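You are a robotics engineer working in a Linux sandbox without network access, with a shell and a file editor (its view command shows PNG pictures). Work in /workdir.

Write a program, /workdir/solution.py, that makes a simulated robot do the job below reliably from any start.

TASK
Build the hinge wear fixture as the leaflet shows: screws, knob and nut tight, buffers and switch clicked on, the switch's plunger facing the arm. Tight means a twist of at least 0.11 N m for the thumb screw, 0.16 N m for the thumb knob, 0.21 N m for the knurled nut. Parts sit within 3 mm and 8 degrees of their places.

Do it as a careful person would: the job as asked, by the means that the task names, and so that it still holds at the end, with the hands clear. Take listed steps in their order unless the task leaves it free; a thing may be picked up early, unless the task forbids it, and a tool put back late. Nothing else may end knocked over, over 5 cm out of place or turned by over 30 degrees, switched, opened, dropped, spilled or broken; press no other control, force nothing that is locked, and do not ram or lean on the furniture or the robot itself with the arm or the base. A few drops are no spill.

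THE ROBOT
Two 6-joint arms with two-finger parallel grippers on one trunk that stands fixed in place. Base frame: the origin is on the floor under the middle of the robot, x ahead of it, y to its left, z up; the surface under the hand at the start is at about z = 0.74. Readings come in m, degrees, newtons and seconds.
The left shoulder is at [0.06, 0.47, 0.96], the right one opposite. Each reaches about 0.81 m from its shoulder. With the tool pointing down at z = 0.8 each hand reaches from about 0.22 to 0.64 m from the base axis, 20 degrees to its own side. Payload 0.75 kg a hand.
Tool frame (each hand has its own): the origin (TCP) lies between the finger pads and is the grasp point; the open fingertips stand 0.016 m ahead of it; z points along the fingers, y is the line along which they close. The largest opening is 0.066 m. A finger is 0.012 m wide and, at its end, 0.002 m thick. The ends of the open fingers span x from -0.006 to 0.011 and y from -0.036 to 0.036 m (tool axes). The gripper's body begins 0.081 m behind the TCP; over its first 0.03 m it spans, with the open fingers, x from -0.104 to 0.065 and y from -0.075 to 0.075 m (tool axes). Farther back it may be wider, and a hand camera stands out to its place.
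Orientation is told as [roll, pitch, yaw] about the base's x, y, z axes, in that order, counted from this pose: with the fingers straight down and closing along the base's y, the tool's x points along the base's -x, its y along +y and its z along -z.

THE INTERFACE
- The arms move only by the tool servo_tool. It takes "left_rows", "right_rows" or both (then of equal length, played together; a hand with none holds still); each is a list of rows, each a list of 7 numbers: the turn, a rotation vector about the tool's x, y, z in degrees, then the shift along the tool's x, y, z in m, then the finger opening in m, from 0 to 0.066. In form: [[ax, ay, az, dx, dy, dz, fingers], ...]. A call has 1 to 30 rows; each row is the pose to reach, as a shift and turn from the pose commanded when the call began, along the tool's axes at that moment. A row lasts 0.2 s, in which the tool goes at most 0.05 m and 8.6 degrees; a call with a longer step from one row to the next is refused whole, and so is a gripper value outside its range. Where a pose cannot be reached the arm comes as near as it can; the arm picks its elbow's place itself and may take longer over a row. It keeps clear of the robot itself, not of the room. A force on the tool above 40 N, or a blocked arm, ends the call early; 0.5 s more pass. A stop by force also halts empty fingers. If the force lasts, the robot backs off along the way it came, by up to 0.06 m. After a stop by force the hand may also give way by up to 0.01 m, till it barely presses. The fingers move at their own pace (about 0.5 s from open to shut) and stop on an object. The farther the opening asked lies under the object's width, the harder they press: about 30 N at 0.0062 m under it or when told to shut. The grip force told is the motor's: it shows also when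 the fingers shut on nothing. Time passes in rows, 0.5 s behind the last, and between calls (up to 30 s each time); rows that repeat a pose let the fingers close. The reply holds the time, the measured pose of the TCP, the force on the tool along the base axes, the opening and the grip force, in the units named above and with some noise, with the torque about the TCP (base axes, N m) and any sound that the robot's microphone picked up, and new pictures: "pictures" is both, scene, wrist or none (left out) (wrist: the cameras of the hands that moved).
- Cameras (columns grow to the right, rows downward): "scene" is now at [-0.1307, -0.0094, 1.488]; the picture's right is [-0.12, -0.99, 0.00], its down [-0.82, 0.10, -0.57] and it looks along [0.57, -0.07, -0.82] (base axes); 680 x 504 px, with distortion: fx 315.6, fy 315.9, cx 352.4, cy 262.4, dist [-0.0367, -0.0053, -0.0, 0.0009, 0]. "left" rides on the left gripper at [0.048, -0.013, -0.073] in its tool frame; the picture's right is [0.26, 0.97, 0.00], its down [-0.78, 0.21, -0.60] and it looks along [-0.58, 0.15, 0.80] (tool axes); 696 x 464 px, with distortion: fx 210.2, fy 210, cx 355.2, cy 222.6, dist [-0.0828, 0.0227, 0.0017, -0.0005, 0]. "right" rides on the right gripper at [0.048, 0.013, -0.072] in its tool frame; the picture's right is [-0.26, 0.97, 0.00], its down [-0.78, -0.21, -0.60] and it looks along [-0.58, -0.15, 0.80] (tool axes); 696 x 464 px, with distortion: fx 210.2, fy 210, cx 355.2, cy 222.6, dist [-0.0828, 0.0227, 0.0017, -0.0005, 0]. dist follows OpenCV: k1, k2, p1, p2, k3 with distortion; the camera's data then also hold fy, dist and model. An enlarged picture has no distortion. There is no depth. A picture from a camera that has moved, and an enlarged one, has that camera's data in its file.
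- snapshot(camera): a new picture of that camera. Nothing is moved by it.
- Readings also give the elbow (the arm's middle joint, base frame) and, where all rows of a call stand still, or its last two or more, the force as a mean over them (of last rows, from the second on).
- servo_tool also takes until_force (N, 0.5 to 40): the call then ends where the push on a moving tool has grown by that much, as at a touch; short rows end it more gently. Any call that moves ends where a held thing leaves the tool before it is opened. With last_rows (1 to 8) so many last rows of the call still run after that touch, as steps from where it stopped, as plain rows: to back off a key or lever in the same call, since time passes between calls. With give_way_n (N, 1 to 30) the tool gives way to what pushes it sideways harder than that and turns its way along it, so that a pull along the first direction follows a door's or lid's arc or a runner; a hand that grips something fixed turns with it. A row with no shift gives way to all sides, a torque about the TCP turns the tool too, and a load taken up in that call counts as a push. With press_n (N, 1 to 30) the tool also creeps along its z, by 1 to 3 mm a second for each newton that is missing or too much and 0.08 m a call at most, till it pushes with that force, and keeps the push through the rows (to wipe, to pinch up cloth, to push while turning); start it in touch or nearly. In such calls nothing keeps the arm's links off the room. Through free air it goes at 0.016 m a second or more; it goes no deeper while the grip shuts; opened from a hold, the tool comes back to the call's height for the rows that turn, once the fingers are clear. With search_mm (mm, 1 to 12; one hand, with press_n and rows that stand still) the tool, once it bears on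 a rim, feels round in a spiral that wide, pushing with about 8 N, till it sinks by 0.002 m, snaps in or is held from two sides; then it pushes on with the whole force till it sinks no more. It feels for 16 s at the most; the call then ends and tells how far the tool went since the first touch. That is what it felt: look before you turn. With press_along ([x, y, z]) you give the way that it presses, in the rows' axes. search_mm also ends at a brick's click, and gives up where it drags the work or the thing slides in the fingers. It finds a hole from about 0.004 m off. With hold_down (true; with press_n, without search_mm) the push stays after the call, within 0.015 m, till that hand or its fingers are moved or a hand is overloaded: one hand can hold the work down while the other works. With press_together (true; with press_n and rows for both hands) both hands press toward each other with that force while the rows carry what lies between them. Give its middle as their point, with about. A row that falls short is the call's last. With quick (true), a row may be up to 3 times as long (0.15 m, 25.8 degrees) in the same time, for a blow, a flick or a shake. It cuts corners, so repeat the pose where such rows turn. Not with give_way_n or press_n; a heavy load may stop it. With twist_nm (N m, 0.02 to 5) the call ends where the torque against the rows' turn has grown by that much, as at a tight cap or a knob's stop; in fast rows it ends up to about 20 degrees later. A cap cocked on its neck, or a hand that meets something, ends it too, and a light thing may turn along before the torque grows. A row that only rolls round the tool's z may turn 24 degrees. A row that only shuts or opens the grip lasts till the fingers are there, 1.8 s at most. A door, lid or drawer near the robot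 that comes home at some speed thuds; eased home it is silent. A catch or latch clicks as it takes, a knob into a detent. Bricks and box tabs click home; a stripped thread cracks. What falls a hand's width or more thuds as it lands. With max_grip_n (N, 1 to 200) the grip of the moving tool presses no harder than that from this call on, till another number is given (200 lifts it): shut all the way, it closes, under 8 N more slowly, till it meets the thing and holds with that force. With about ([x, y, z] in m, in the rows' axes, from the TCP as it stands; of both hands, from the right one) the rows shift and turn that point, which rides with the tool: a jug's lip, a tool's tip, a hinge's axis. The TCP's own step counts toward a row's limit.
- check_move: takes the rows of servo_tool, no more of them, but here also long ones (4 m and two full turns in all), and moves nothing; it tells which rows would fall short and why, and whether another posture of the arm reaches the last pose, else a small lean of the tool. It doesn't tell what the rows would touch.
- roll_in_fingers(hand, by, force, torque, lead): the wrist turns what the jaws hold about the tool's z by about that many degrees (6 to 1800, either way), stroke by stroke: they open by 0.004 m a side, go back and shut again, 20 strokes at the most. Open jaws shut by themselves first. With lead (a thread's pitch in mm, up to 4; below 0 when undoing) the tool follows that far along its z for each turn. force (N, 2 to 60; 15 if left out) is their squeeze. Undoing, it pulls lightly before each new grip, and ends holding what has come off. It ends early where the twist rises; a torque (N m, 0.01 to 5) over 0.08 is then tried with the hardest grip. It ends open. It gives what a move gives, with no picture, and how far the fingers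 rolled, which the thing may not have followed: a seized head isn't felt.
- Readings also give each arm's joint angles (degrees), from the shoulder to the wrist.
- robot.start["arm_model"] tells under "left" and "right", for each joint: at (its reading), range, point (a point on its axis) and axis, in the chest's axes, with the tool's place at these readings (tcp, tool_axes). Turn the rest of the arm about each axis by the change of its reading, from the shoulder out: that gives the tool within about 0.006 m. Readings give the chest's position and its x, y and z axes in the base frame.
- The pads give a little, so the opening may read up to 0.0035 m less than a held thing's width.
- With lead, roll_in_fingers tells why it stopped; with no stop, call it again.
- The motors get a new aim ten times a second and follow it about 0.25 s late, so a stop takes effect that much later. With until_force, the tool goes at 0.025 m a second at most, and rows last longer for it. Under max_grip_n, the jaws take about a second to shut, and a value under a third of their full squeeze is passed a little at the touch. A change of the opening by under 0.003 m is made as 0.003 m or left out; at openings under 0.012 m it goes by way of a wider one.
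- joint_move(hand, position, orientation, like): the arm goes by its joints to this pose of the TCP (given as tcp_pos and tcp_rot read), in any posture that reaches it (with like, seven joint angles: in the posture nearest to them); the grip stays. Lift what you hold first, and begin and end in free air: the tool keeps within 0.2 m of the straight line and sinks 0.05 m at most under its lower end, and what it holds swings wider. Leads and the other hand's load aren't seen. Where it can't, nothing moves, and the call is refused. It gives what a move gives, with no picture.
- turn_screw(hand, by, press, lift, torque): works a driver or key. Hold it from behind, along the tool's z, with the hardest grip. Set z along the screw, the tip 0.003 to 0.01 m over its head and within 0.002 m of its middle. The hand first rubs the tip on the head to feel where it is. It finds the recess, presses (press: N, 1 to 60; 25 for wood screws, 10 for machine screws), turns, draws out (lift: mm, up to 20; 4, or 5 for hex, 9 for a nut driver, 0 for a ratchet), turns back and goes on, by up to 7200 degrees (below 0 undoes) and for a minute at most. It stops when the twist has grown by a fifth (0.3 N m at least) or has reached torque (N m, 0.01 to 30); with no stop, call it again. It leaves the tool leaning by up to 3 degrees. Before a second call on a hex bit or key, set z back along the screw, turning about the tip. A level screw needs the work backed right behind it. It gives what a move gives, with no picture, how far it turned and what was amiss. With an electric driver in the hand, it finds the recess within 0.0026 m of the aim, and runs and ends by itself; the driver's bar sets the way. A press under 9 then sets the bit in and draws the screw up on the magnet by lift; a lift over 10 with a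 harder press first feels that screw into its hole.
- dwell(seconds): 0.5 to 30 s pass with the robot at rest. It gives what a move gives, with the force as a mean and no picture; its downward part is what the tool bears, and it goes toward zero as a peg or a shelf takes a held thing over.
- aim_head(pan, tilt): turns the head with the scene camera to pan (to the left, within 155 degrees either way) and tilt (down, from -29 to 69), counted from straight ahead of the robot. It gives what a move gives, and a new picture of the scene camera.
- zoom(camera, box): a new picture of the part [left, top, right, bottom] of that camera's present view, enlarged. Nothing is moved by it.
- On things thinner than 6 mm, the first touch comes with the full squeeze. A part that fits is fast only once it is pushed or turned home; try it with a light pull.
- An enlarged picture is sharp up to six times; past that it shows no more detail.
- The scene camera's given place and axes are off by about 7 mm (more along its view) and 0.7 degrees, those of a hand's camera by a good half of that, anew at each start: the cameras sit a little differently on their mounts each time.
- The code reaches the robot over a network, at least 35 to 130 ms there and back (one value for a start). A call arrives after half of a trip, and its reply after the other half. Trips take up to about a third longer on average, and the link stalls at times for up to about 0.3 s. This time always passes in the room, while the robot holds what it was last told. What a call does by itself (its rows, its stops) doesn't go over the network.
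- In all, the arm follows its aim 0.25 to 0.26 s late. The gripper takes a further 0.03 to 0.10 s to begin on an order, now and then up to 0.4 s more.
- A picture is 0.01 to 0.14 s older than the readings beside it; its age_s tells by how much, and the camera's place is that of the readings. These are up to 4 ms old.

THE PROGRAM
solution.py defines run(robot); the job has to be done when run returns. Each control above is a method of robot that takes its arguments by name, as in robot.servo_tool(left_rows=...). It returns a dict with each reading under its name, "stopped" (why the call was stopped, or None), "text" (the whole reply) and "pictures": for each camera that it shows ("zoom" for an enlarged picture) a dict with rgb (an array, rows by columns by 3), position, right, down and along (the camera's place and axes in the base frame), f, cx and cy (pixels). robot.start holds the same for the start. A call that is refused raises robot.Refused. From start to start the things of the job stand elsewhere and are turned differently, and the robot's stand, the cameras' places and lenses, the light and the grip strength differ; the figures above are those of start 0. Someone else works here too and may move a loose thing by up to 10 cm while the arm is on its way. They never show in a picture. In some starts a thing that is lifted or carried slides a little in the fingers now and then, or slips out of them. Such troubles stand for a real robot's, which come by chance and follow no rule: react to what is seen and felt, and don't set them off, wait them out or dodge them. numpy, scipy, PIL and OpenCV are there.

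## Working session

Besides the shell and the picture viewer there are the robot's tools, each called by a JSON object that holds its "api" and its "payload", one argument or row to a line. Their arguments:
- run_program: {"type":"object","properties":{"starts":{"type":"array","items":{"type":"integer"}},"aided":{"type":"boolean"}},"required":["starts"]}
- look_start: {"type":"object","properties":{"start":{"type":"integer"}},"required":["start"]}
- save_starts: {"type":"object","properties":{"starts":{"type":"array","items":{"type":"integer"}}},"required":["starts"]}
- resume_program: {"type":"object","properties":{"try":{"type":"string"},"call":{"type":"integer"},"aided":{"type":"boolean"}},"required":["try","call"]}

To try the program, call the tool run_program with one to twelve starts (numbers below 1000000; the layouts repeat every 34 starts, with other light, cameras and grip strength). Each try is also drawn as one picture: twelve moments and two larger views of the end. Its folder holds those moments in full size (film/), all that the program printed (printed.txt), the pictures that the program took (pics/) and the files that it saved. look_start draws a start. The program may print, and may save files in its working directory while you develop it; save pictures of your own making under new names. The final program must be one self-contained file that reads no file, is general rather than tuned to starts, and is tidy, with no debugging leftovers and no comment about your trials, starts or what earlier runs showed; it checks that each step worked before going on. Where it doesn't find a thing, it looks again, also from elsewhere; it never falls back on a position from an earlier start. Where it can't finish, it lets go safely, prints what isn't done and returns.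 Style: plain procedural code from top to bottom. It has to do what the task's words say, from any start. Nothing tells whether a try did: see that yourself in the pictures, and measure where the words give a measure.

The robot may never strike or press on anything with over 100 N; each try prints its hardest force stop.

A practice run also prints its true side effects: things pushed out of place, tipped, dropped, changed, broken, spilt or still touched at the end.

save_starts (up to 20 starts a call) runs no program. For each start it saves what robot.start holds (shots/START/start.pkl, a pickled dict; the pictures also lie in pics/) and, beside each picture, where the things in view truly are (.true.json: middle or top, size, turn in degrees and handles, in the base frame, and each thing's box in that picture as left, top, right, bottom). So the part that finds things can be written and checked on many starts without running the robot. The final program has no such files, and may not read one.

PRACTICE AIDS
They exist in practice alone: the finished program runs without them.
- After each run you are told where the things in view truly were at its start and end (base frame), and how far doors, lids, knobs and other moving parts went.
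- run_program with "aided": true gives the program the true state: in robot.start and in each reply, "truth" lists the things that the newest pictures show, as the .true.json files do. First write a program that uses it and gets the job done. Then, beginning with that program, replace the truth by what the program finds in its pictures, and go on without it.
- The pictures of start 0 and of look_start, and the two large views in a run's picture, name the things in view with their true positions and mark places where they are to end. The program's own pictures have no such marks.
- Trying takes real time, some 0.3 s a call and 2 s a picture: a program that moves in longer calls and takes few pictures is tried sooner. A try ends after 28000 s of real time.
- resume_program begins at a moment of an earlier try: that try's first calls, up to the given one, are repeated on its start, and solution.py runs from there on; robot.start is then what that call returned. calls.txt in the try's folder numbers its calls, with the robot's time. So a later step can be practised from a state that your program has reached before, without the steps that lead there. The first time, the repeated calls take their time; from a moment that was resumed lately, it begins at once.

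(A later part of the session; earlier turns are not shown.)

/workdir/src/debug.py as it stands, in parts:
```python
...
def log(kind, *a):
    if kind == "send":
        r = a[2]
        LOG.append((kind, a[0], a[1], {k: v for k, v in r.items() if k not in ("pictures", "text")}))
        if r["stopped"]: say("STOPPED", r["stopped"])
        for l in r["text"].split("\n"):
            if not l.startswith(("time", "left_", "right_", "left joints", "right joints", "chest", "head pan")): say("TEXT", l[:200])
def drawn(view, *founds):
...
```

{"api": "run_program", "payload": {
  "starts": [2,13,7,5,17,18,12,4],
  "aided": true
}}

```text
start 2: the program ran to its end; ended at 2315 s after 1305 calls; force stops 2, the hardest at 40 N; side effects: none; picture: runs/034_start2/film.png
truly, at the start (base frame, m): hinge fixture middle [0.589, 0.049, 0.775], turned -95.0 degrees; pin bracket middle [0.521, 0.291, 0.782], turned 161.0 degrees; thrust washer middle [0.373, 0.445, 0.758], turned -87.0 degrees; thrust bearing middle [0.636, 0.329, 0.747], turned 110.0 degrees; door arm middle [0.381, 0.179, 0.772], turned -13.0 degrees; flanged bush middle [0.498, 0.381, 0.749], turned -98.0 degrees; spacer sleeve middle [0.563, 0.361, 0.75], turned 126.0 degrees; top washer middle [0.376, 0.386, 0.758], turned -87.0 degrees; black load disc middle [0.571, -0.411, 0.746], turned 73.0 degrees; silver load disc middle [0.312, -0.212, 0.746], turned -45.0 degrees; gold load disc middle [0.376, -0.133, 0.746], turned 137.0 degrees; thumb screw middle [0.455, 0.027, 0.749], turned 55.0 degrees; thumb screw middle [0.303, 0.471, 0.749], turned 60.0 degrees; thumb knob middle [0.394, -0.016, 0.748], turned 90.0 degrees; knurled nut middle [0.531, -0.254, 0.748], turned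 -30.0 degrees; count switch middle [0.331, -0.296, 0.753], turned 88.0 degrees
truly, at the end (base frame, m): hinge fixture middle [0.423, 0.041, 0.775], turned -89.0 degrees; pin bracket middle [0.421, 0.138, 0.822], turned -89.0 degrees; thrust washer middle [0.422, 0.116, 0.787], turned -116.0 degrees; thrust bearing middle [0.421, 0.117, 0.796], turned -41.0 degrees; door arm middle [0.423, 0.03, 0.836], turned -90.0 degrees; flanged bush middle [0.422, 0.116, 0.814], turned 23.0 degrees; spacer sleeve middle [0.422, 0.116, 0.833], turned 140.0 degrees; top washer middle [0.422, 0.116, 0.845], turned -71.0 degrees; black load disc middle [0.424, -0.044, 0.821], turned -2.0 degrees; silver load disc middle [0.424, -0.044, 0.833], turned -119.0 degrees; gold load disc middle [0.424, -0.044, 0.845], turned -60.0 degrees; thumb screw middle [0.401, 0.164, 0.787], turned -132.0 degrees; thumb screw middle [0.441, 0.165, 0.787], turned -16.0 degrees; thumb knob middle [0.421, 0.116, 0.856], turned 121.0 degrees; knurled nut middle [0.424, -0.045, 0.859], turned -117.0 degrees; count switch middle [0.47, 0.022, 0.8], turned -89.0 degrees
Setback: the arm was stopped: stopped in row 3 (right hand): the force on the tool passed its limit at 40 N (the readings are from after the stop); the commanded pose is now the measured one
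Setback: the arm was stopped: stopped in row 5 (right hand): the force on the tool passed its limit at 40 N (the readings are from after the stop); the commanded pose is now the measured one

start 13: the program ran to its end; ended at 2551 s after 1448 calls; force stops 0; side effects: none; picture: runs/034_start13/film.png
truly, at the start (base frame, m): hinge fixture middle [0.605, -0.05, 0.775], turned -90.0 degrees; pin bracket middle [0.706, 0.181, 0.782], turned -4.0 degrees; thrust washer middle [0.444, 0.352, 0.758], turned -84.0 degrees; thrust bearing middle [0.507, 0.266, 0.755], turned 63.0 degrees; door arm middle [0.436, -0.051, 0.772], turned 101.0 degrees; flanged bush middle [0.476, 0.089, 0.749], turned 69.0 degrees; spacer sleeve middle [0.579, 0.166, 0.75], turned -141.0 degrees; top washer middle [0.45, 0.293, 0.758], turned -84.0 degrees; black load disc middle [0.528, -0.276, 0.746], turned -37.0 degrees; silver load disc middle [0.612, -0.386, 0.746], turned -120.0 degrees; gold load disc middle [0.692, -0.323, 0.746], turned 77.0 degrees; thumb screw middle [0.655, 0.292, 0.749], turned -113.0 degrees; thumb screw middle [0.386, 0.187, 0.749], turned -107.0 degrees; thumb knob middle [0.528, 0.368, 0.751], turned -18.0 degrees; knurled nut middle [0.571, -0.457, 0.748], turned 46.0 degrees; count switch middle [0.408, -0.203, 0.753], turned 55.0 degrees
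truly, at the end (base frame, m): hinge fixture middle [0.444, -0.023, 0.775], turned -92.0 degrees; pin bracket middle [0.448, 0.074, 0.822], turned -92.0 degrees; thrust washer middle [0.447, 0.052, 0.787], turned 126.0 degrees; thrust bearing middle [0.447, 0.053, 0.796], turned -116.0 degrees; door arm middle [0.444, -0.033, 0.836], turned -93.0 degrees; flanged bush middle [0.448, 0.052, 0.814], turned -116.0 degrees; spacer sleeve middle [0.448, 0.052, 0.833], turned -119.0 degrees; top washer middle [0.448, 0.052, 0.845], turned 34.0 degrees; black load disc middle [0.44, -0.107, 0.821], turned -117.0 degrees; silver load disc middle [0.44, -0.107, 0.833], turned 161.0 degrees; gold load disc middle [0.44, -0.107, 0.845], turned 56.0 degrees; thumb screw middle [0.429, 0.101, 0.787], turned -159.0 degrees; thumb screw middle [0.469, 0.099, 0.787], turned 34.0 degrees; thumb knob middle [0.447, 0.052, 0.856], turned -57.0 degrees; knurled nut middle [0.44, -0.108, 0.859], turned 1.0 degrees; count switch middle [0.49, -0.045, 0.8], turned -92.0 degrees
Setback: the thrust washer does not go on

start 7: the program ran to its end; ended at 1607 s after 861 calls; force stops 0; side effects: none; picture: runs/034_start7/film.png
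truly, at the start (base frame, m): hinge fixture middle [0.571, 0.05, 0.775], turned 102.0 degrees; pin bracket middle [0.579, 0.307, 0.782], turned 103.0 degrees; thrust washer middle [0.357, 0.51, 0.758], turned -92.0 degrees; thrust bearing middle [0.34, 0.575, 0.747], turned -164.0 degrees; door arm middle [0.388, 0.141, 0.772], turned 109.0 degrees; flanged bush middle [0.581, 0.47, 0.749], turned 62.0 degrees; spacer sleeve middle [0.288, 0.454, 0.75], turned -24.0 degrees; top washer middle [0.354, 0.45, 0.758], turned -92.0 degrees; black load disc middle [0.403, -0.15, 0.746], turned 100.0 degrees; silver load disc middle [0.609, -0.171, 0.746], turned 56.0 degrees; gold load disc middle [0.324, -0.085, 0.746], turned -42.0 degrees; thumb screw middle [0.314, 0.377, 0.754], turned 82.0 degrees; thumb screw middle [0.291, 0.061, 0.749], turned 89.0 degrees; thumb knob middle [0.487, 0.411, 0.748], turned -80.0 degrees; knurled nut middle [0.549, -0.292, 0.748], turned 57.0 degrees; count switch middle [0.478, -0.305, 0.753], turned 144.0 degrees
truly, at the end (base frame, m): hinge fixture middle [0.415, 0.05, 0.775], turned 91.0 degrees; pin bracket middle [0.417, -0.046, 0.822], turned 91.0 degrees; thrust washer middle [0.417, -0.025, 0.787], turned 99.0 degrees; thrust bearing middle [0.417, -0.025, 0.796], turned 31.0 degrees; door arm middle [0.414, 0.061, 0.836], turned 92.0 degrees; flanged bush middle [0.416, -0.025, 0.819], turned 7.0 degrees; spacer sleeve middle [0.288, 0.454, 0.75], turned -24.0 degrees; top washer middle [0.349, 0.451, 0.758], turned -91.0 degrees; black load disc middle [0.402, -0.159, 0.746], turned 103.0 degrees; silver load disc middle [0.609, -0.171, 0.746], turned 56.0 degrees; gold load disc middle [0.32, -0.14, 0.746],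 turned -43.0 degrees; thumb screw middle [0.398, -0.074, 0.787], turned -14.0 degrees; thumb screw middle [0.438, -0.073, 0.787], turned -154.0 degrees; thumb knob middle [0.487, 0.411, 0.748], turned -80.0 degrees; knurled nut middle [0.549, -0.292, 0.748], turned 57.0 degrees; count switch middle [0.478, -0.305, 0.753], turned 144.0 degrees
Setback: the bush does not sit on its seat
Setback: the bush does not sit on its seat
Setback: the bush does not sit on its seat
Setback: the bush does not sit on its seat
Not done: bush, sleeve, top washer, knob, black disc, silver disc, gold disc, nut, switch, first buffer, second buffer

start 5: the program ran to its end; ended at 513 s after 224 calls; force stops 0; side effects: none; picture: runs/034_start5/film.png
truly, at the start (base frame, m): hinge fixture middle [0.505, 0.0, 0.775], turned -90.0 degrees; pin bracket middle [0.536, 0.248, 0.782], turned -73.0 degrees; thrust washer middle [0.376, 0.403, 0.758], turned -90.0 degrees; thrust bearing middle [0.688, 0.252, 0.747], turned -93.0 degrees; door arm middle [0.378, -0.006, 0.772], turned 100.0 degrees; flanged bush middle [0.516, 0.336, 0.749], turned 4.0 degrees; spacer sleeve middle [0.316, 0.2, 0.75], turned -91.0 degrees; top washer middle [0.377, 0.343, 0.758], turned -90.0 degrees; black load disc middle [0.36, -0.187, 0.746], turned 130.0 degrees; silver load disc middle [0.523, -0.507, 0.746], turned 37.0 degrees; gold load disc middle [0.633, -0.226, 0.746], turned 53.0 degrees; thumb screw middle [0.308, 0.023, 0.749], turned -134.0 degrees; thumb screw middle [0.63, 0.181, 0.749], turned 57.0 degrees; thumb knob middle [0.634, -0.066, 0.748], turned -73.0 degrees; knurled nut middle [0.622, -0.15, 0.748], turned 40.0 degrees; count switch middle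 [0.449, -0.359, 0.753], turned 47.0 degrees
truly, at the end (base frame, m): hinge fixture middle [0.434, -0.005, 0.775], turned -92.0 degrees; pin bracket middle [0.542, 0.174, 0.789], turned -77.0 degrees; thrust washer middle [0.376, 0.403, 0.758], turned -90.0 degrees; thrust bearing middle [0.688, 0.252, 0.747], turned -93.0 degrees; door arm middle [0.463, -0.255, 0.772], turned -149.0 degrees; flanged bush middle [0.516, 0.336, 0.749], turned 4.0 degrees; spacer sleeve middle [0.316, 0.2, 0.75], turned -91.0 degrees; top washer middle [0.377, 0.343, 0.758], turned -90.0 degrees; black load disc middle [0.323, -0.237, 0.746], turned -142.0 degrees; silver load disc middle [0.523, -0.507, 0.746], turned 37.0 degrees; gold load disc middle [0.633, -0.226, 0.746], turned 53.0 degrees; thumb screw middle [0.308, 0.023, 0.749], turned -134.0 degrees; thumb screw middle [0.63, 0.181, 0.749], turned 57.0 degrees; thumb knob middle [0.634, -0.066, 0.748], turned -73.0 degrees; knurled nut middle [0.622, -0.15, 0.748], turned 40.0 degrees; count switch middle [0.449, -0.359, 0.753], turned 47.0 degrees
Setback: the black disc is not where it was
Setback: the arm was stopped: stopped in row 6 (left hand): the held thing left the tool; the commanded pose is now the measured one
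Setback: the bracket is not where it was
Setback: the bracket is not where it was
Setback: the bracket is not where it was
Not done: bracket, first screw, second screw, thrust washer, bearing, door arm, bush, sleeve, top washer, knob, black disc, silver disc, gold disc, nut, switch, first buffer, second buffer

start 17: the program ran to its end; ended at 2268 s after 1253 calls; force stops 0; side effects: none; picture: runs/034_start17/film.png
truly, at the start (base frame, m): hinge fixture middle [0.505, 0.05, 0.775], turned -90.0 degrees; pin bracket middle [0.5, 0.322, 0.782], turned 110.0 degrees; thrust washer middle [0.333, 0.468, 0.758], turned -96.0 degrees; thrust bearing middle [0.361, 0.2, 0.747], turned 83.0 degrees; door arm middle [0.389, 0.015, 0.772], turned -89.0 degrees; flanged bush middle [0.648, 0.17, 0.749], turned 168.0 degrees; spacer sleeve middle [0.327, 0.253, 0.748], turned -12.0 degrees; top washer middle [0.326, 0.408, 0.758], turned -96.0 degrees; black load disc middle [0.518, -0.173, 0.746], turned 100.0 degrees; silver load disc middle [0.634, 0.05, 0.746], turned -133.0 degrees; gold load disc middle [0.344, -0.474, 0.746], turned 148.0 degrees; thumb screw middle [0.608, 0.124, 0.749], turned -177.0 degrees; thumb screw middle [0.621, 0.328, 0.749], turned -66.0 degrees; thumb knob middle [0.415, 0.437, 0.751], turned 68.0 degrees; knurled nut middle [0.49, -0.291, 0.748], turned -19.0 degrees; count switch middle [0.398, -0.144, 0.753], turned -96.0 degrees
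truly, at the end (base frame, m): hinge fixture middle [0.421, 0.048, 0.775], turned -91.0 degrees; pin bracket middle [0.424, 0.145, 0.822], turned -92.0 degrees; thrust washer middle [0.424, 0.122, 0.787], turned 173.0 degrees; thrust bearing middle [0.423, 0.123, 0.796], turned 50.0 degrees; door arm middle [0.422, 0.037, 0.836], turned -92.0 degrees; flanged bush middle [0.424, 0.122, 0.814], turned 155.0 degrees; spacer sleeve middle [0.424, 0.122, 0.833], turned 171.0 degrees; top washer middle [0.424, 0.122, 0.845], turned -155.0 degrees; black load disc middle [0.418, -0.038, 0.821], turned -82.0 degrees; silver load disc middle [0.418, -0.038, 0.833], turned 179.0 degrees; gold load disc middle [0.419, -0.038, 0.845], turned 70.0 degrees; thumb screw middle [0.404, 0.171, 0.787], turned -20.0 degrees; thumb screw middle [0.444, 0.171, 0.787], turned 32.0 degrees; thumb knob middle [0.423, 0.123, 0.856], turned -34.0 degrees; knurled nut middle [0.419, -0.038, 0.859], turned -162.0 degrees; count switch middle [0.398, -0.144, 0.753], turned -96.0 degrees
Setback: the bush is not where it was
Setback: there is no way to take the sleeve to its place
Setback: there is no way to take the sleeve to its place
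Setback: there is no way to take the sleeve to its place
Setback: the fingers do not get round the switch
Setback: the fingers do not get round the switch
Setback: the fingers do not get round the switch
Setback: the fingers do not get round the switch
Not done: switch, first buffer, second buffer

start 18: the program ran to its end; ended at 2194 s after 1227 calls; force stops 0; side effects: none; picture: runs/034_start18/film.png
truly, at the start (base frame, m): hinge fixture middle [0.562, 0.057, 0.775], turned -78.0 degrees; pin bracket middle [0.464, 0.284, 0.782], turned -25.0 degrees; thrust washer middle [0.362, 0.552, 0.758], turned -91.0 degrees; thrust bearing middle [0.324, 0.241, 0.747], turned -35.0 degrees; door arm middle [0.337, 0.061, 0.772], turned 83.0 degrees; flanged bush middle [0.402, 0.63, 0.749], turned 60.0 degrees; spacer sleeve middle [0.372, 0.272, 0.75], turned -134.0 degrees; top washer middle [0.361, 0.492, 0.758], turned -91.0 degrees; black load disc middle [0.552, -0.408, 0.746], turned 177.0 degrees; silver load disc middle [0.603, -0.159, 0.746], turned 90.0 degrees; gold load disc middle [0.672, -0.269, 0.746], turned 3.0 degrees; thumb screw middle [0.428, 0.564, 0.757], turned 78.0 degrees; thumb screw middle [0.615, 0.386, 0.749], turned -55.0 degrees; thumb knob middle [0.685, 0.321, 0.748], turned 146.0 degrees; knurled nut middle [0.404, -0.074, 0.748], turned -156.0 degrees; count switch middle [0.355, -0.174, 0.753], turned 27.0 degrees
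truly, at the end (base frame, m): hinge fixture middle [0.416, 0.054, 0.775], turned -92.0 degrees; pin bracket middle [0.419, 0.151, 0.822], turned -92.0 degrees; thrust washer middle [0.418, 0.13, 0.787], turned 171.0 degrees; thrust bearing middle [0.418, 0.13, 0.796], turned -67.0 degrees; door arm middle [0.416, 0.043, 0.836], turned -93.0 degrees; flanged bush middle [0.419, 0.129, 0.814], turned -25.0 degrees; spacer sleeve middle [0.419, 0.129, 0.833], turned -153.0 degrees; top washer middle [0.419, 0.129, 0.845], turned -108.0 degrees; black load disc middle [0.412, -0.032, 0.821], turned 99.0 degrees; silver load disc middle [0.412, -0.031, 0.833], turned 50.0 degrees; gold load disc middle [0.412, -0.032, 0.845], turned 16.0 degrees; thumb screw middle [0.399, 0.178, 0.787], turned -18.0 degrees; thumb screw middle [0.439, 0.177, 0.787], turned -6.0 degrees; thumb knob middle [0.418, 0.129, 0.856], turned 103.0 degrees; knurled nut middle [0.413, -0.032, 0.859], turned 114.0 degrees; count switch middle [0.462, 0.033, 0.8], turned -92.0 degrees
Setback: the silver disc is not where it was

start 12: the program ran to its end; ended at 519 s after 240 calls; force stops 0; side effects: none; picture: runs/034_start12/film.png
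truly, at the start (base frame, m): hinge fixture middle [0.575, 0.071, 0.775], turned 80.0 degrees; pin bracket middle [0.535, 0.302, 0.782], turned -88.0 degrees; thrust washer middle [0.37, 0.445, 0.758], turned -90.0 degrees; thrust bearing middle [0.309, 0.373, 0.747], turned 150.0 degrees; door arm middle [0.394, 0.018, 0.772], turned -110.0 degrees; flanged bush middle [0.641, 0.336, 0.749], turned 107.0 degrees; spacer sleeve middle [0.477, 0.374, 0.75], turned 72.0 degrees; top washer middle [0.37, 0.385, 0.758], turned -90.0 degrees; black load disc middle [0.435, -0.187, 0.746], turned 119.0 degrees; silver load disc middle [0.539, -0.171, 0.746], turned 119.0 degrees; gold load disc middle [0.641, -0.147, 0.746], turned -60.0 degrees; thumb screw middle [0.467, 0.298, 0.749], turned -116.0 degrees; thumb screw middle [0.415, 0.487, 0.749], turned -29.0 degrees; thumb knob middle [0.483, 0.505, 0.748], turned -11.0 degrees; knurled nut middle [0.597, -0.401, 0.748], turned 156.0 degrees; count switch middle [0.563, -0.46, 0.753], turned 175.0 degrees
truly, at the end (base frame, m): hinge fixture middle [0.401, 0.083, 0.775], turned 93.0 degrees; pin bracket middle [0.535, 0.302, 0.782], turned -88.0 degrees; thrust washer middle [0.37, 0.445, 0.758], turned -90.0 degrees; thrust bearing middle [0.309, 0.373, 0.747], turned 150.0 degrees; door arm middle [0.554, 0.482, 0.772], turned 90.0 degrees; flanged bush middle [0.641, 0.336, 0.749], turned 107.0 degrees; spacer sleeve middle [0.477, 0.374, 0.75], turned 72.0 degrees; top washer middle [0.37, 0.385, 0.758], turned -90.0 degrees; black load disc middle [0.435, -0.187, 0.746], turned 119.0 degrees; silver load disc middle [0.539, -0.171, 0.746], turned 119.0 degrees; gold load disc middle [0.641, -0.147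, 0.746], turned -60.0 degrees; thumb screw middle [0.467, 0.298, 0.749], turned -116.0 degrees; thumb screw middle [0.415, 0.487, 0.749], turned -29.0 degrees; thumb knob middle [0.483, 0.505, 0.748], turned -11.0 degrees; knurled nut middle [0.597, -0.401, 0.748], turned 156.0 degrees; count switch middle [0.563, -0.46, 0.753], turned 175.0 degrees
Setback: the arm was stopped: stopped in row 4 (right hand): the arm was blocked; the commanded pose is now the measured one
Setback: the arm was stopped: stopped in row 3 (right hand): the arm was blocked; the commanded pose is now the measured one
Setback: the arm was stopped: stopped in row 4 (right hand): the arm was blocked; the commanded pose is now the measured one
Setback: the arm was stopped: stopped in row 3 (right hand): the arm was blocked; the commanded pose is now the measured one
Not done: bracket, first screw, second screw, thrust washer, bearing, door arm, bush, sleeve, top washer, knob, black disc, silver disc, gold disc, nut, switch, first buffer, second buffer

start 4: the program ran to its end; ended at 2025 s after 1030 calls; force stops 0; side effects: none; picture: runs/034_start4/film.png
truly, at the start (base frame, m): hinge fixture middle [0.56, 0.063, 0.775], turned 90.0 degrees; pin bracket middle [0.712, 0.268, 0.782], turned -105.0 degrees; thrust washer middle [0.417, 0.484, 0.758], turned -89.0 degrees; thrust bearing middle [0.605, 0.53, 0.747], turned 20.0 degrees; door arm middle [0.426, 0.127, 0.772], turned -80.0 degrees; flanged bush middle [0.607, 0.286, 0.749], turned -48.0 degrees; spacer sleeve middle [0.452, 0.567, 0.75], turned -79.0 degrees; top washer middle [0.418, 0.424, 0.758], turned -89.0 degrees; black load disc middle [0.536, -0.441, 0.746], turned -170.0 degrees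; silver load disc middle [0.403, -0.198, 0.746], turned 45.0 degrees; gold load disc middle [0.441, -0.12, 0.746], turned -108.0 degrees; thumb screw middle [0.561, 0.478, 0.749], turned 131.0 degrees; thumb screw middle [0.334, 0.383, 0.749], turned 59.0 degrees; thumb knob middle [0.546, 0.343, 0.748], turned -47.0 degrees; knurled nut middle [0.404, -0.047, 0.748], turned 88.0 degrees; count switch middle [0.341, 0.031, 0.753], turned -43.0 degrees
truly, at the end (base frame, m): hinge fixture middle [0.41, 0.062, 0.775], turned 92.0 degrees; pin bracket middle [0.414, -0.034, 0.822], turned 92.0 degrees; thrust washer middle [0.413, -0.012, 0.787], turned 174.0 degrees; thrust bearing middle [0.414, -0.012, 0.796], turned -67.0 degrees; door arm middle [0.409, 0.073, 0.836], turned 92.0 degrees; flanged bush middle [0.413, -0.012, 0.819], turned -105.0 degrees; spacer sleeve middle [0.452, 0.567, 0.75], turned -79.0 degrees; top washer middle [0.415, 0.427, 0.758], turned -91.0 degrees; black load disc middle [0.536, -0.441, 0.746], turned -170.0 degrees; silver load disc middle [0.403, -0.198, 0.746], turned 45.0 degrees; gold load disc middle [0.496, -0.148, 0.746], turned -108.0 degrees; thumb screw middle [0.395, -0.061, 0.787], turned 177.0 degrees; thumb screw middle [0.435, -0.06, 0.787], turned 172.0 degrees; thumb knob middle [0.546, 0.343, 0.748], turned -47.0 degrees; knurled nut middle [0.375, -0.128, 0.748], turned 88.0 degrees; count switch middle [0.542, 0.271, 0.753], turned 59.0 degrees
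Setback: the arm was stopped: stopped in row 4 (right hand): the arm was blocked; the commanded pose is now the measured one
Setback: the arm was stopped: stopped in row 3 (right hand): the arm was blocked; the commanded pose is now the measured one
Setback: the arm was stopped: stopped in row 3 (right hand): the arm was blocked; the commanded pose is now the measured one
Setback: the arm was stopped: stopped in row 6 (left hand): the held thing left the tool; the commanded pose is now the measured one
Setback: the bush does not sit on its seat
Setback: the bush does not sit on its seat
Setback: the bush does not sit on its seat
Setback: the bush does not sit on its seat
Not done: bush, sleeve, top washer, knob, black disc, silver disc, gold disc, nut, switch, first buffer, second buffer
```

```bash
cd /workdir; cat sb.py; python sb.py 034 12 22 0; python sb.py 034 4 14 0,3
```

```text
import sys,glob,re
# sb.py run start before after : log lines before each setback
d=glob.glob(f'/workdir/runs/{sys.argv[1]}_start{sys.argv[2]}')[0]; L=open(d+'/say.txt').read().split('\n')
nb=int(sys.argv[3]) if len(sys.argv)>3 else 12; which=[int(x) for x in sys.argv[4].split(',')] if len(sys.argv)>4 else None
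def short(l):
    l=re.sub(r'^\[(\d+)\|\d+s\] ','',l); l=re.sub(r'(\d\.\d)\d+',r'\1',l); l=re.sub(r'\s+',' ',l).replace('[ ','[').replace(' ]',']'); l=re.sub(r'view (\d+) \d+ ',r'v\1 ',l); return l[:230]
k=0
for i,l in enumerate(L):
    if 'SETBACK' in l:
        if which is None or k in which: print(f'#{k}',l.split(']')[0]+']',' | '.join(short(x) for x in L[max(0,i-nb):i+1] if 'truth' not in x)); print()
        k+=1
#0 [119|395s] settle [1.2 0.1 0.6] | pull left 10.0 -89.5 [126.8 49.7 54.3] [1.2 0.1 2.6] [-204.3 -16.3 -0.] | v31 seat fixture 0.9/221 | fixture [-0.1 2.2 1.8] [0.1 0.1 -0.2] | v32 seat fixture 1.0/61 | base [0.2 -0.0 0.5] strain 0.6 | settle [-1.1 0.8 -1.6] | settle [0.0 -1.2 -1.4] | pull right 30.1 89.9 [-109.1 18.8 54.0] [0.0 -1.2 0.5] [-162.0 -12.7 0.] | pulled left [0.8 -1.9 1.2] [-8. 0. 0.] [11.9, -6.5, 0.2] | pulled right [4.3 -0.9 -0.1] [-8.8 0. -10.] [15.5, 11.8, 6.3] | pulled left [2.9 0.9 0.6] [-8. 0. 0.] [22.0, -7.2, -4.9] | pulled right [4.0 -1.9 0.1] [-9.4 0. -10.] [20.6, 7.4, 7.2] | pulled left [3.2 2.6 0.6] [-8.1 0. 0.] [20.2, -5.3, -5.0] | pulled right [7.2 -6.9 0.4] [-11.9 2.3 -10.] [18.7, 7.1, 8.6] | pulled left [3.1 4.7 0.1] [-8.2 -1.0 0.] [20.4, -5.6, -5.4] | pulled right [7.6 -7.2 0.2] [-14.7 4.8 -10.] [20.9, 3.8, 8.3] | pulled left [5.4 6.4 -0.0] [-9.7 -3.1 0.] [19.9, -3.3, -4.2] | pulled right [8.0 -6.0 0.0] [-17.7 5. -10.] [22.9, 1.3, 9.3] | STOPPED stopped in row 4 (right hand): the arm was blocked; the commanded pose is now the measured one | TEXT stops so far: 1 | TEXT stopped in row 4 (right hand): the arm was blocked; the commanded pose is now the measured one | SETBACK the arm was stopped: stopped in row 4 (right hand): the arm was blocked; the commanded pose is now the measured one

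#0 [170|482s] pull right 29.9 90.3 [-109.1 20.0 54.0] [1.1 0.7 2.5] [-161.5 -2.9 -0.] | pulled left [-0.4 0.4 0.2] [-8. 0. 0.] [-5.9, 2.9, -3.6] | pulled right [3.6 -0.1 -0.2] [-8.3 0. -10.] [15.1, 11.2, 6.5] | pulled left [2.1 0.2 -0.2] [-8. 0. 0.] [20.7, -7.3, -6.6] | pulled right [4.6 -4.0 -0.1] [-9.3 0.6 -10.] [20.6, 9.1, 5.2] | pulled left [0.9 -0.4 -0.9] [-8. 0. 0.] [19.7, -8.0, -0.7] | pulled right [7.4 -6.1 -0.2] [-11.9 2.5 -10.] [21.3, 7.2, 5.6] | pulled left [0.4 -0.5 -1.2] [-8. 0. 0.] [18.2, -7.4, -0.2] | pulled right [7.3 -7.3 -0.3] [-14.6 5. -10.] [21.9, 4.5, 6.9] | pulled left [0.8 0.6 -0.9] [-8. 0. 0.] [17.1, -5.4, 0.2] | pulled right [7.8 -6.3 -0.4] [-17.5 5. -10.] [22.5, 2.7, 6.9] | STOPPED stopped in row 4 (right hand): the arm was blocked; the commanded pose is now the measured one | TEXT stops so far: 1 | TEXT stopped in row 4 (right hand): the arm was blocked; the commanded pose is now the measured one | SETBACK the arm was stopped: stopped in row 4 (right hand): the arm was blocked; the commanded pose is now the measured one

#3 [708|1445s] spot [-0.2 -0.2 -0.3] [-0. 0. -0.] at [411.9 491.5 17.1] 0.0 | TEXT stops so far: 3 | TEXT stops so far: 3 | settle [0.9 0.8 -2.6] | TEXT stops so far: 3 | TEXT stops so far: 3 | settle [-1.1 0.8 -3.5] | TEXT stops so far: 3 | TEXT stops so far: 3 | settle [0.9 0.0 -1.5] | TEXT stops so far: 3 | STOPPED stopped in row 6 (left hand): the held thing left the tool; the commanded pose is now the measured one | TEXT stops so far: 3 | TEXT stopped in row 6 (left hand): the held thing left the tool; the commanded pose is now the measured one | SETBACK the arm was stopped: stopped in row 6 (left hand): the held thing left the tool; the commanded pose is now the measured one
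```

```bash
cd /workdir; python sb.py 034 2 16 0,1; cat lg.py | head -30; cat vw.py
```

```text
#0 [423|898s] checkpoint fetched second screw 409 | lookout 10 40 from vertical 52.0 cost 3.9 |  slipped? 0.8 0.8 | v77 hold second screw 0.8/136 | hold gap 17.6 turn [-0.0 0.0 0.0] shift [0.0 0.0 -0.0] | v78 seat fixture 0.9/99 | fixture [0.1 -0.3 -0.1] [0.0 -0.0 -0.2] | v79 seat bracket 0.6/210 | base [-1.3 -0.1 0.6] strain 2.0 | settle [-1.1 0.5 0.5] | settle [-1.5 -0.6 -5.1] | settle [0.4 0.3 -0.2] |  down 7 [0.9 1.5 9.6] [0.4, 4.4, 5.8] | STOPPED stopped in row 3 (right hand): the force on the tool passed its limit at 40 N (the readings are from after the stop); the commanded pose is now the measured one | TEXT stops so far: 1, the hardest at 40 N | TEXT stopped in row 3 (right hand): the force on the tool passed its limit at 40 N (the readings are from after the stop); the commanded pose is now the measured one | SETBACK the arm was stopped: stopped in row 3 (right hand): the force on the tool passed its limit at 40 N (the readings are from after the stop); the commanded pose is now the measured one

#1 [425|901s] v78 seat fixture 0.9/99 | fixture [0.1 -0.3 -0.1] [0.0 -0.0 -0.2] | v79 seat bracket 0.6/210 | base [-1.3 -0.1 0.6] strain 2.0 | settle [-1.1 0.5 0.5] | settle [-1.5 -0.6 -5.1] | settle [0.4 0.3 -0.2] |  down 7 [0.9 1.5 9.6] [0.4, 4.4, 5.8] | STOPPED stopped in row 3 (right hand): the force on the tool passed its limit at 40 N (the readings are from after the stop); the commanded pose is now the measured one | TEXT stops so far: 1, the hardest at 40 N | TEXT stopped in row 3 (right hand): the force on the tool passed its limit at 40 N (the readings are from after the stop); the commanded pose is now the measured one | SETBACK the arm was stopped: stopped in row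 3 (right hand): the force on the tool passed its limit at 40 N (the readings are from after the stop); the commanded pose is now the measured one | checkpoint setback 423 | STOPPED stopped in row 5 (right hand): the force on the tool passed its limit at 40 N (the readings are from after the stop); the commanded pose is now the measured one | TEXT stops so far: 2, the hardest at 40 N | TEXT stopped in row 5 (right hand): the force on the tool passed its limit at 40 N (the readings are from after the stop); the commanded pose is now the measured one | SETBACK the arm was stopped: stopped in row 5 (right hand): the force on the tool passed its limit at 40 N (the readings are from after the stop); the commanded pose is now the measured one

import sys,glob,re
# lg.py run [from-call] [to-call]: compact log
d=glob.glob('/workdir/runs/'+sys.argv[1]+'*')[-1]; a=int(sys.argv[2]) if len(sys.argv)>2 else 0; b=int(sys.argv[3]) if len(sys.argv)>3 else 10**9
skip=sys.argv[4].split(',') if len(sys.argv)>4 else []
out=[];last=None
for l in open(d+'/say.txt'):
    m=re.match(r'\[(\d+)\|\d+s\] +(.*)',l)
    if not m:
        if l.strip() and not l.startswith('  '): out.append(l.strip()[:160])
        continue
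    c=int(m[1]); t=re.sub(r' +',' ',m[2]).replace('[ ','[').replace(' ]',']'); t=re.sub(r'(-?\d+\.\d)\d+',r'\1',t) if not t.startswith(('view','stroke','snug','slipped')) else t
    if c<a or c>b or 'calibration' in t or t.startswith('TEXT stopped') or any(t.startswith(s) for s in skip): continue
    k=t.split()[0]
    if k=='view': t=re.sub(r'view (\d+) \d+ (\w+) .*?(\S+)$',r'v\1 \2 \3',t) if 'table' not in t else t
    if k in('down',): t=t.rsplit(' [',1)[0]
    if k in('stroke',): t=' '.join(t.split()[:3])
    if k in ('route','tighten','goal') or not out or len(out[-1])>400: out.append(f'[{c}] '+t)
    else: out[-1]+=' | '+(t[len(k)+1:] if k==last and k!='view' else t)
    last=k
print('\n'.join(out))
import sys,pickle,cv2,numpy as np,glob
# vw.py rundir cols scale ids(1-5,7)
d=glob.glob('/workdir/runs/'+sys.argv[1]+'*')[-1]; V=pickle.load(open(d+'/views.pkl','rb')); cols=int(sys.argv[2]); sc=float(sys.argv[3]); ids=[]
for a in sys.argv[4].split(','):
    b=[int(x) for x in a.split('-')]; ids+=range(b[0],b[-1]+1)
ims=[]
for i in ids:
    if i not in V: continue
    m=cv2.resize(cv2.imdecode(V[i],1),None,fx=sc,fy=sc,interpolation=cv2.INTER_AREA); cv2.putText(m,str(i),(3,m.shape[0]-5),0,0.6,(0,255,255),2); ims.append(m)
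w=max(m.shape[1] for m in ims);h=max(m.shape[0] for m in ims); W=np.zeros((h*((len(ims)+cols-1)//cols),w*cols,3),np.uint8)
for i,m in enumerate(ims): W[i//cols*h:i//cols*h+m.shape[0],i%cols*w:i%cols*w+m.shape[1]]=m
cv2.imwrite('/tmp/m.png',W)
```

```bash
cd /workdir; for d in runs/034_start*; do echo $d $(ls -l --time-style=full-iso $d/ck_* | awk '{print $7}' | sort | sed -n '1p;$p' | cut -c1-8) $(tail -1 $d/say.txt); done; sed -i "s/if 'truth' not in x/if 'truth' not in x and 'TEXT stop' not in x/; s/^k=0/L=[l for l in L if 'TEXT stop' not in l]; k=0/" sb.py; sed -i "s/t.startswith('TEXT stopped')/t.startswith('TEXT stop')/" lg.py; sed -i 's/"chest", "head pan")): say/"chest", "head pan", "stop")): say/' src/debug.py; python lg.py 034_start12 100 240 | cut -c1-900
```

```text
runs/034_start12 03:48:47 03:56:03 [240|721s] end
runs/034_start13 03:48:53 04:44:02 [1448|3597s] end
runs/034_start17 03:47:52 04:32:54 [1253|2929s] end
runs/034_start18 03:48:55 04:35:45 [1227|3086s] end
runs/034_start2 03:48:47 04:35:38 [1305|3078s] end
runs/034_start4 03:48:37 04:20:27 [1030|2184s] end
runs/034_start5 03:48:50 03:57:04 [224|764s] end
runs/034_start7 03:48:30 04:13:18 [861|1742s] end
[100] v30 seat 0.56/224 | base [-0.1 -0.8 -1.3] strain 1.6 | settle [1.2 0.1 0.6] | pull left 10.0 -89.5 [126.8 49.7 54.3] [1.2 0.1 2.6] [-204.3 -16.3 -0.] | v31 seat 0.99/221 | fixture [-0.1 2.2 1.8] [0.1 0.1 -0.2] | v32 seat 1.00/61 | base [0.2 -0.0 0.5] strain 0.6 | settle [-1.1 0.8 -1.6] | [0.0 -1.2 -1.4] | pull right 30.1 89.9 [-109.1 18.8 54.0] [0.0 -1.2 0.5] [-162.0 -12.7 0.] | pulled left [0.8 -1.9 1.2] [-8. 0. 0.] [11.9, -6.5, 0.2]
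[112] pulled right [4.3 -0.9 -0.1] [-8.8 0. -10.] [15.5, 11.8, 6.3] | left [2.9 0.9 0.6] [-8. 0. 0.] [22.0, -7.2, -4.9] | right [4.0 -1.9 0.1] [-9.4 0. -10.] [20.6, 7.4, 7.2] | left [3.2 2.6 0.6] [-8.1 0. 0.] [20.2, -5.3, -5.0] | right [7.2 -6.9 0.4] [-11.9 2.3 -10.] [18.7, 7.1, 8.6] | left [3.1 4.7 0.1] [-8.2 -1.0 0.] [20.4, -5.6, -5.4] | right [7.6 -7.2 0.2] [-14.7 4.8 -10.] [20.9, 3.8, 8.3] | left [5.4 6.4 -0.0] [-9.7 -3.1 0.] [19.9, -3.3, -4.2]
[116] pulled right [8.0 -6.0 0.0] [-17.7 5. -10.] [22.9, 1.3, 9.3] | STOPPED stopped in row 4 (right hand): the arm was blocked; the commanded pose is now the measured one | SETBACK the arm was stopped: stopped in row 4 (right hand): the arm was blocked; the commanded pose is now the measured one | checkpoint setback 119 | view 33 table; missing [] weak [] odd []
[136] goal [0. 0. 90. 400. 80. 0.] 0.3 now [0. 0. 84.3 532.2 75.5 -0.] 297.1 | v34 seat 0.75/442 | fixture [0.1 0.3 0.0] [-0.0 -0.0 0.0] | v35 seat 0.72/206 | base [-0.1 -0.2 0.9] strain 0.9 | settle [0.3 -0.3 1.0] | pull left 0.0 -74.1 [131.1 50.3 54.] [0.3 -0.3 3.0] [-145.0 0.1 0.] | v36 seat 0.99/232 | fixture [-0.3 -0.2 -1.5] [0.0 0.1 -0.1] | v37 seat 1.00/73 | base [0.1 -0.0 0.5] strain 0.5 | settle [-0.2 1.3 0.8]
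[146] pull right 20.0 90.1 [-106.5 19.6 54.9] [-0.2 1.3 2.8] [-122.2 1.9 -0.] | pulled left [-0.1 0.3 0.9] [-8. 0. 0.] [1.4, -1.4, -0.5] | right [3.5 0.3 0.2] [-8.3 0. -10.] [14.0, 12.8, 7.8] | left [4.1 0.6 0.6] [-8.7 0. 0.] [20.3, -7.3, -5.0] | right [5.0 -2.9 0.1] [-9.5 0. -10.] [19.3, 8.5, 8.5] | left [1.8 0.9 0.1] [-8.7 0. 0.] [19.3, -5.7, -6.5] | right [7.4 -6.3 0.1] [-12.1 2.0 -10.] [19.6, 9.4, 6.9]
[152] pulled left [1.5 1.3 -0.4] [-8.7 0. 0.] [17.5, -4.1, -6.1] | right [8.4 -6.6 0.1] [-15.4 4.2 -10.] [19.2, 4.5, 9.5] | left [1.4 3.0 -0.2] [-8.7 -0.0 0.] [17.1, -5.2, -5.6] | right [7.7 -5.5 0.2] [-18.2 5. -10.] [22.2, 1.2, 10.3] | STOPPED stopped in row 3 (right hand): the arm was blocked; the commanded pose is now the measured one | SETBACK the arm was stopped: stopped in row 3 (right hand): the arm was blocked; the commanded pose is now the measured one
[156] checkpoint setback 156 | view 38 table; missing [] weak [] odd []
[173] goal [0. 0. 90. 400. 80. 0.] 0.3 now [0. -0. 88.6 485.1 80.9 0.] 198.5 | v39 seat 0.83/434 | fixture [0.3 0.4 -0.2] [-0.1 -0.0 0.0] | v40 seat 0.72/206 | base [0.0 -0.1 0.8] strain 0.8 | settle [-0.5 -0.2 0.6] | pull left 0.1 -53.2 [131.2 50.0 54.] [-0.5 -0.2 2.6] [-88.2 -2.1 0.] | v41 seat 0.96/446 | fixture [-0.8 -0.4 -1.4] [0.0 -0.0 -0.0] | v42 seat 0.93/224 | base [-0.0 0.1 -0.3] strain 0.3
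[183] settle [-1.2 0.3 -0.0] | pull right 10.0 30.1 [-100.3 15.4 56.3] [-1.2 0.3 1.9] [-83.2 -1.7 -0.] | pulled left [-0.9 0.6 0.5] [-8. 0. 0.] [-1.0, 0.8, -2.3] | right [3.7 0.8 -0.0] [-8.4 0. -10.] [12.5, 13.8, 7.6] | left [2.0 0.8 0.6] [-8. 0. 0.] [16.7, -3.5, -3.3] | right [4.7 -2.2 0.1] [-9.5 0. -10.] [19.9, 13.2, 8.2] | left [0.8 0.1 0.4] [-8. 0. 0.] [16.3, -6.1, -5.7] | right [7.0 -4.1 0.1] [-11.9 0.6 -10.] [19.0, 9.3, 9.9]
[189] pulled left [0.9 0.1 0.2] [-8. 0. 0.] [15.8, -5.3, -4.2] | right [7.7 -4.7 0.2] [-14.7 1.7 -10.] [20.4, 9.0, 9.0] | left [0.1 0.6 0.2] [-8. 0. 0.] [14.2, -4.3, -6.2] | right [7.4 -4.4 0.1] [-17.4 2.5 -10.] [23.7, 7.3, 11.7] | STOPPED stopped in row 4 (right hand): the arm was blocked; the commanded pose is now the measured one | SETBACK the arm was stopped: stopped in row 4 (right hand): the arm was blocked; the commanded pose is now the measured one
[193] checkpoint setback 193 | view 43 table; missing [] weak [] odd []
[210] goal [0. 0. 90. 400. 80. 0.] 0.3 now [0. 0. 91.6 435.0 82.1 -0.] 99.4 | v44 seat 0.91/399 | fixture [0. -0.0 -0.4] [-0.4 -0.0 0.0] | v45 seat 0.73/212 | base [0.0 -0.4 -0.9] strain 1.0 | settle [0.2 -0.8 0.6] | pull left 0.4 -79.2 [125. 50.0 54.] [0.2 -0.8 2.6] [-31.5 -0.7 0.] | v46 seat 0.98/241 | fixture [-0.3 0.7 -0.3] [0.2 0.1 -0.2] | v47 seat 1.00/65 | base [0.2 0.2 0.2] strain 0.6 | settle [-1.9 0.9 -0.2]
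[222] settle [-0.0 -0.6 -0.8] | pull right 20.2 90.1 [-106.7 20.0 54.8] [-0.0 -0.6 1.1] [-38.1 -1.2 -0.] | pulled left [-0.0 0.4 0.5] [-8. 0. 0.] [1.3, -1.3, 0.3] | right [3.9 0.5 0.0] [-8.5 0. -10.] [8.7, 9.6, 7.3] | left [3.8 0.3 0.5] [-8.5 0. 0.] [17.4, -7.0, -5.7] | right [4.7 -1.9 0.2] [-9.5 0. -10.] [16.4, 9.8, 7.4] | left [-0.0 -0.7 0.4] [-8.5 0. 0.] [14.9, -6.3, -6.9] | right [7.9 -4.2 0.3] [-12.5 0.7 -10.] [18.6, 9.6, 7.9]
[228] pulled left [-0.1 -1.0 0.2] [-8.5 0. 0.] [14.4, -5.8, -3.7] | right [10.5 -4.9 0.3] [-17.0 1.9 -10.] [20.9, 7.3, 9.6] | left [-1.3 -0.8 0.3] [-8.5 0. 0.] [13.1, -5.7, -4.0] | right [9.4 -5.1 0.2] [-20.9 3.2 -10.] [22.9, 4.0, 11.4] | STOPPED stopped in row 3 (right hand): the arm was blocked; the commanded pose is now the measured one | SETBACK the arm was stopped: stopped in row 3 (right hand): the arm was blocked; the commanded pose is now the measured one
[232] checkpoint setback 232 | end
```

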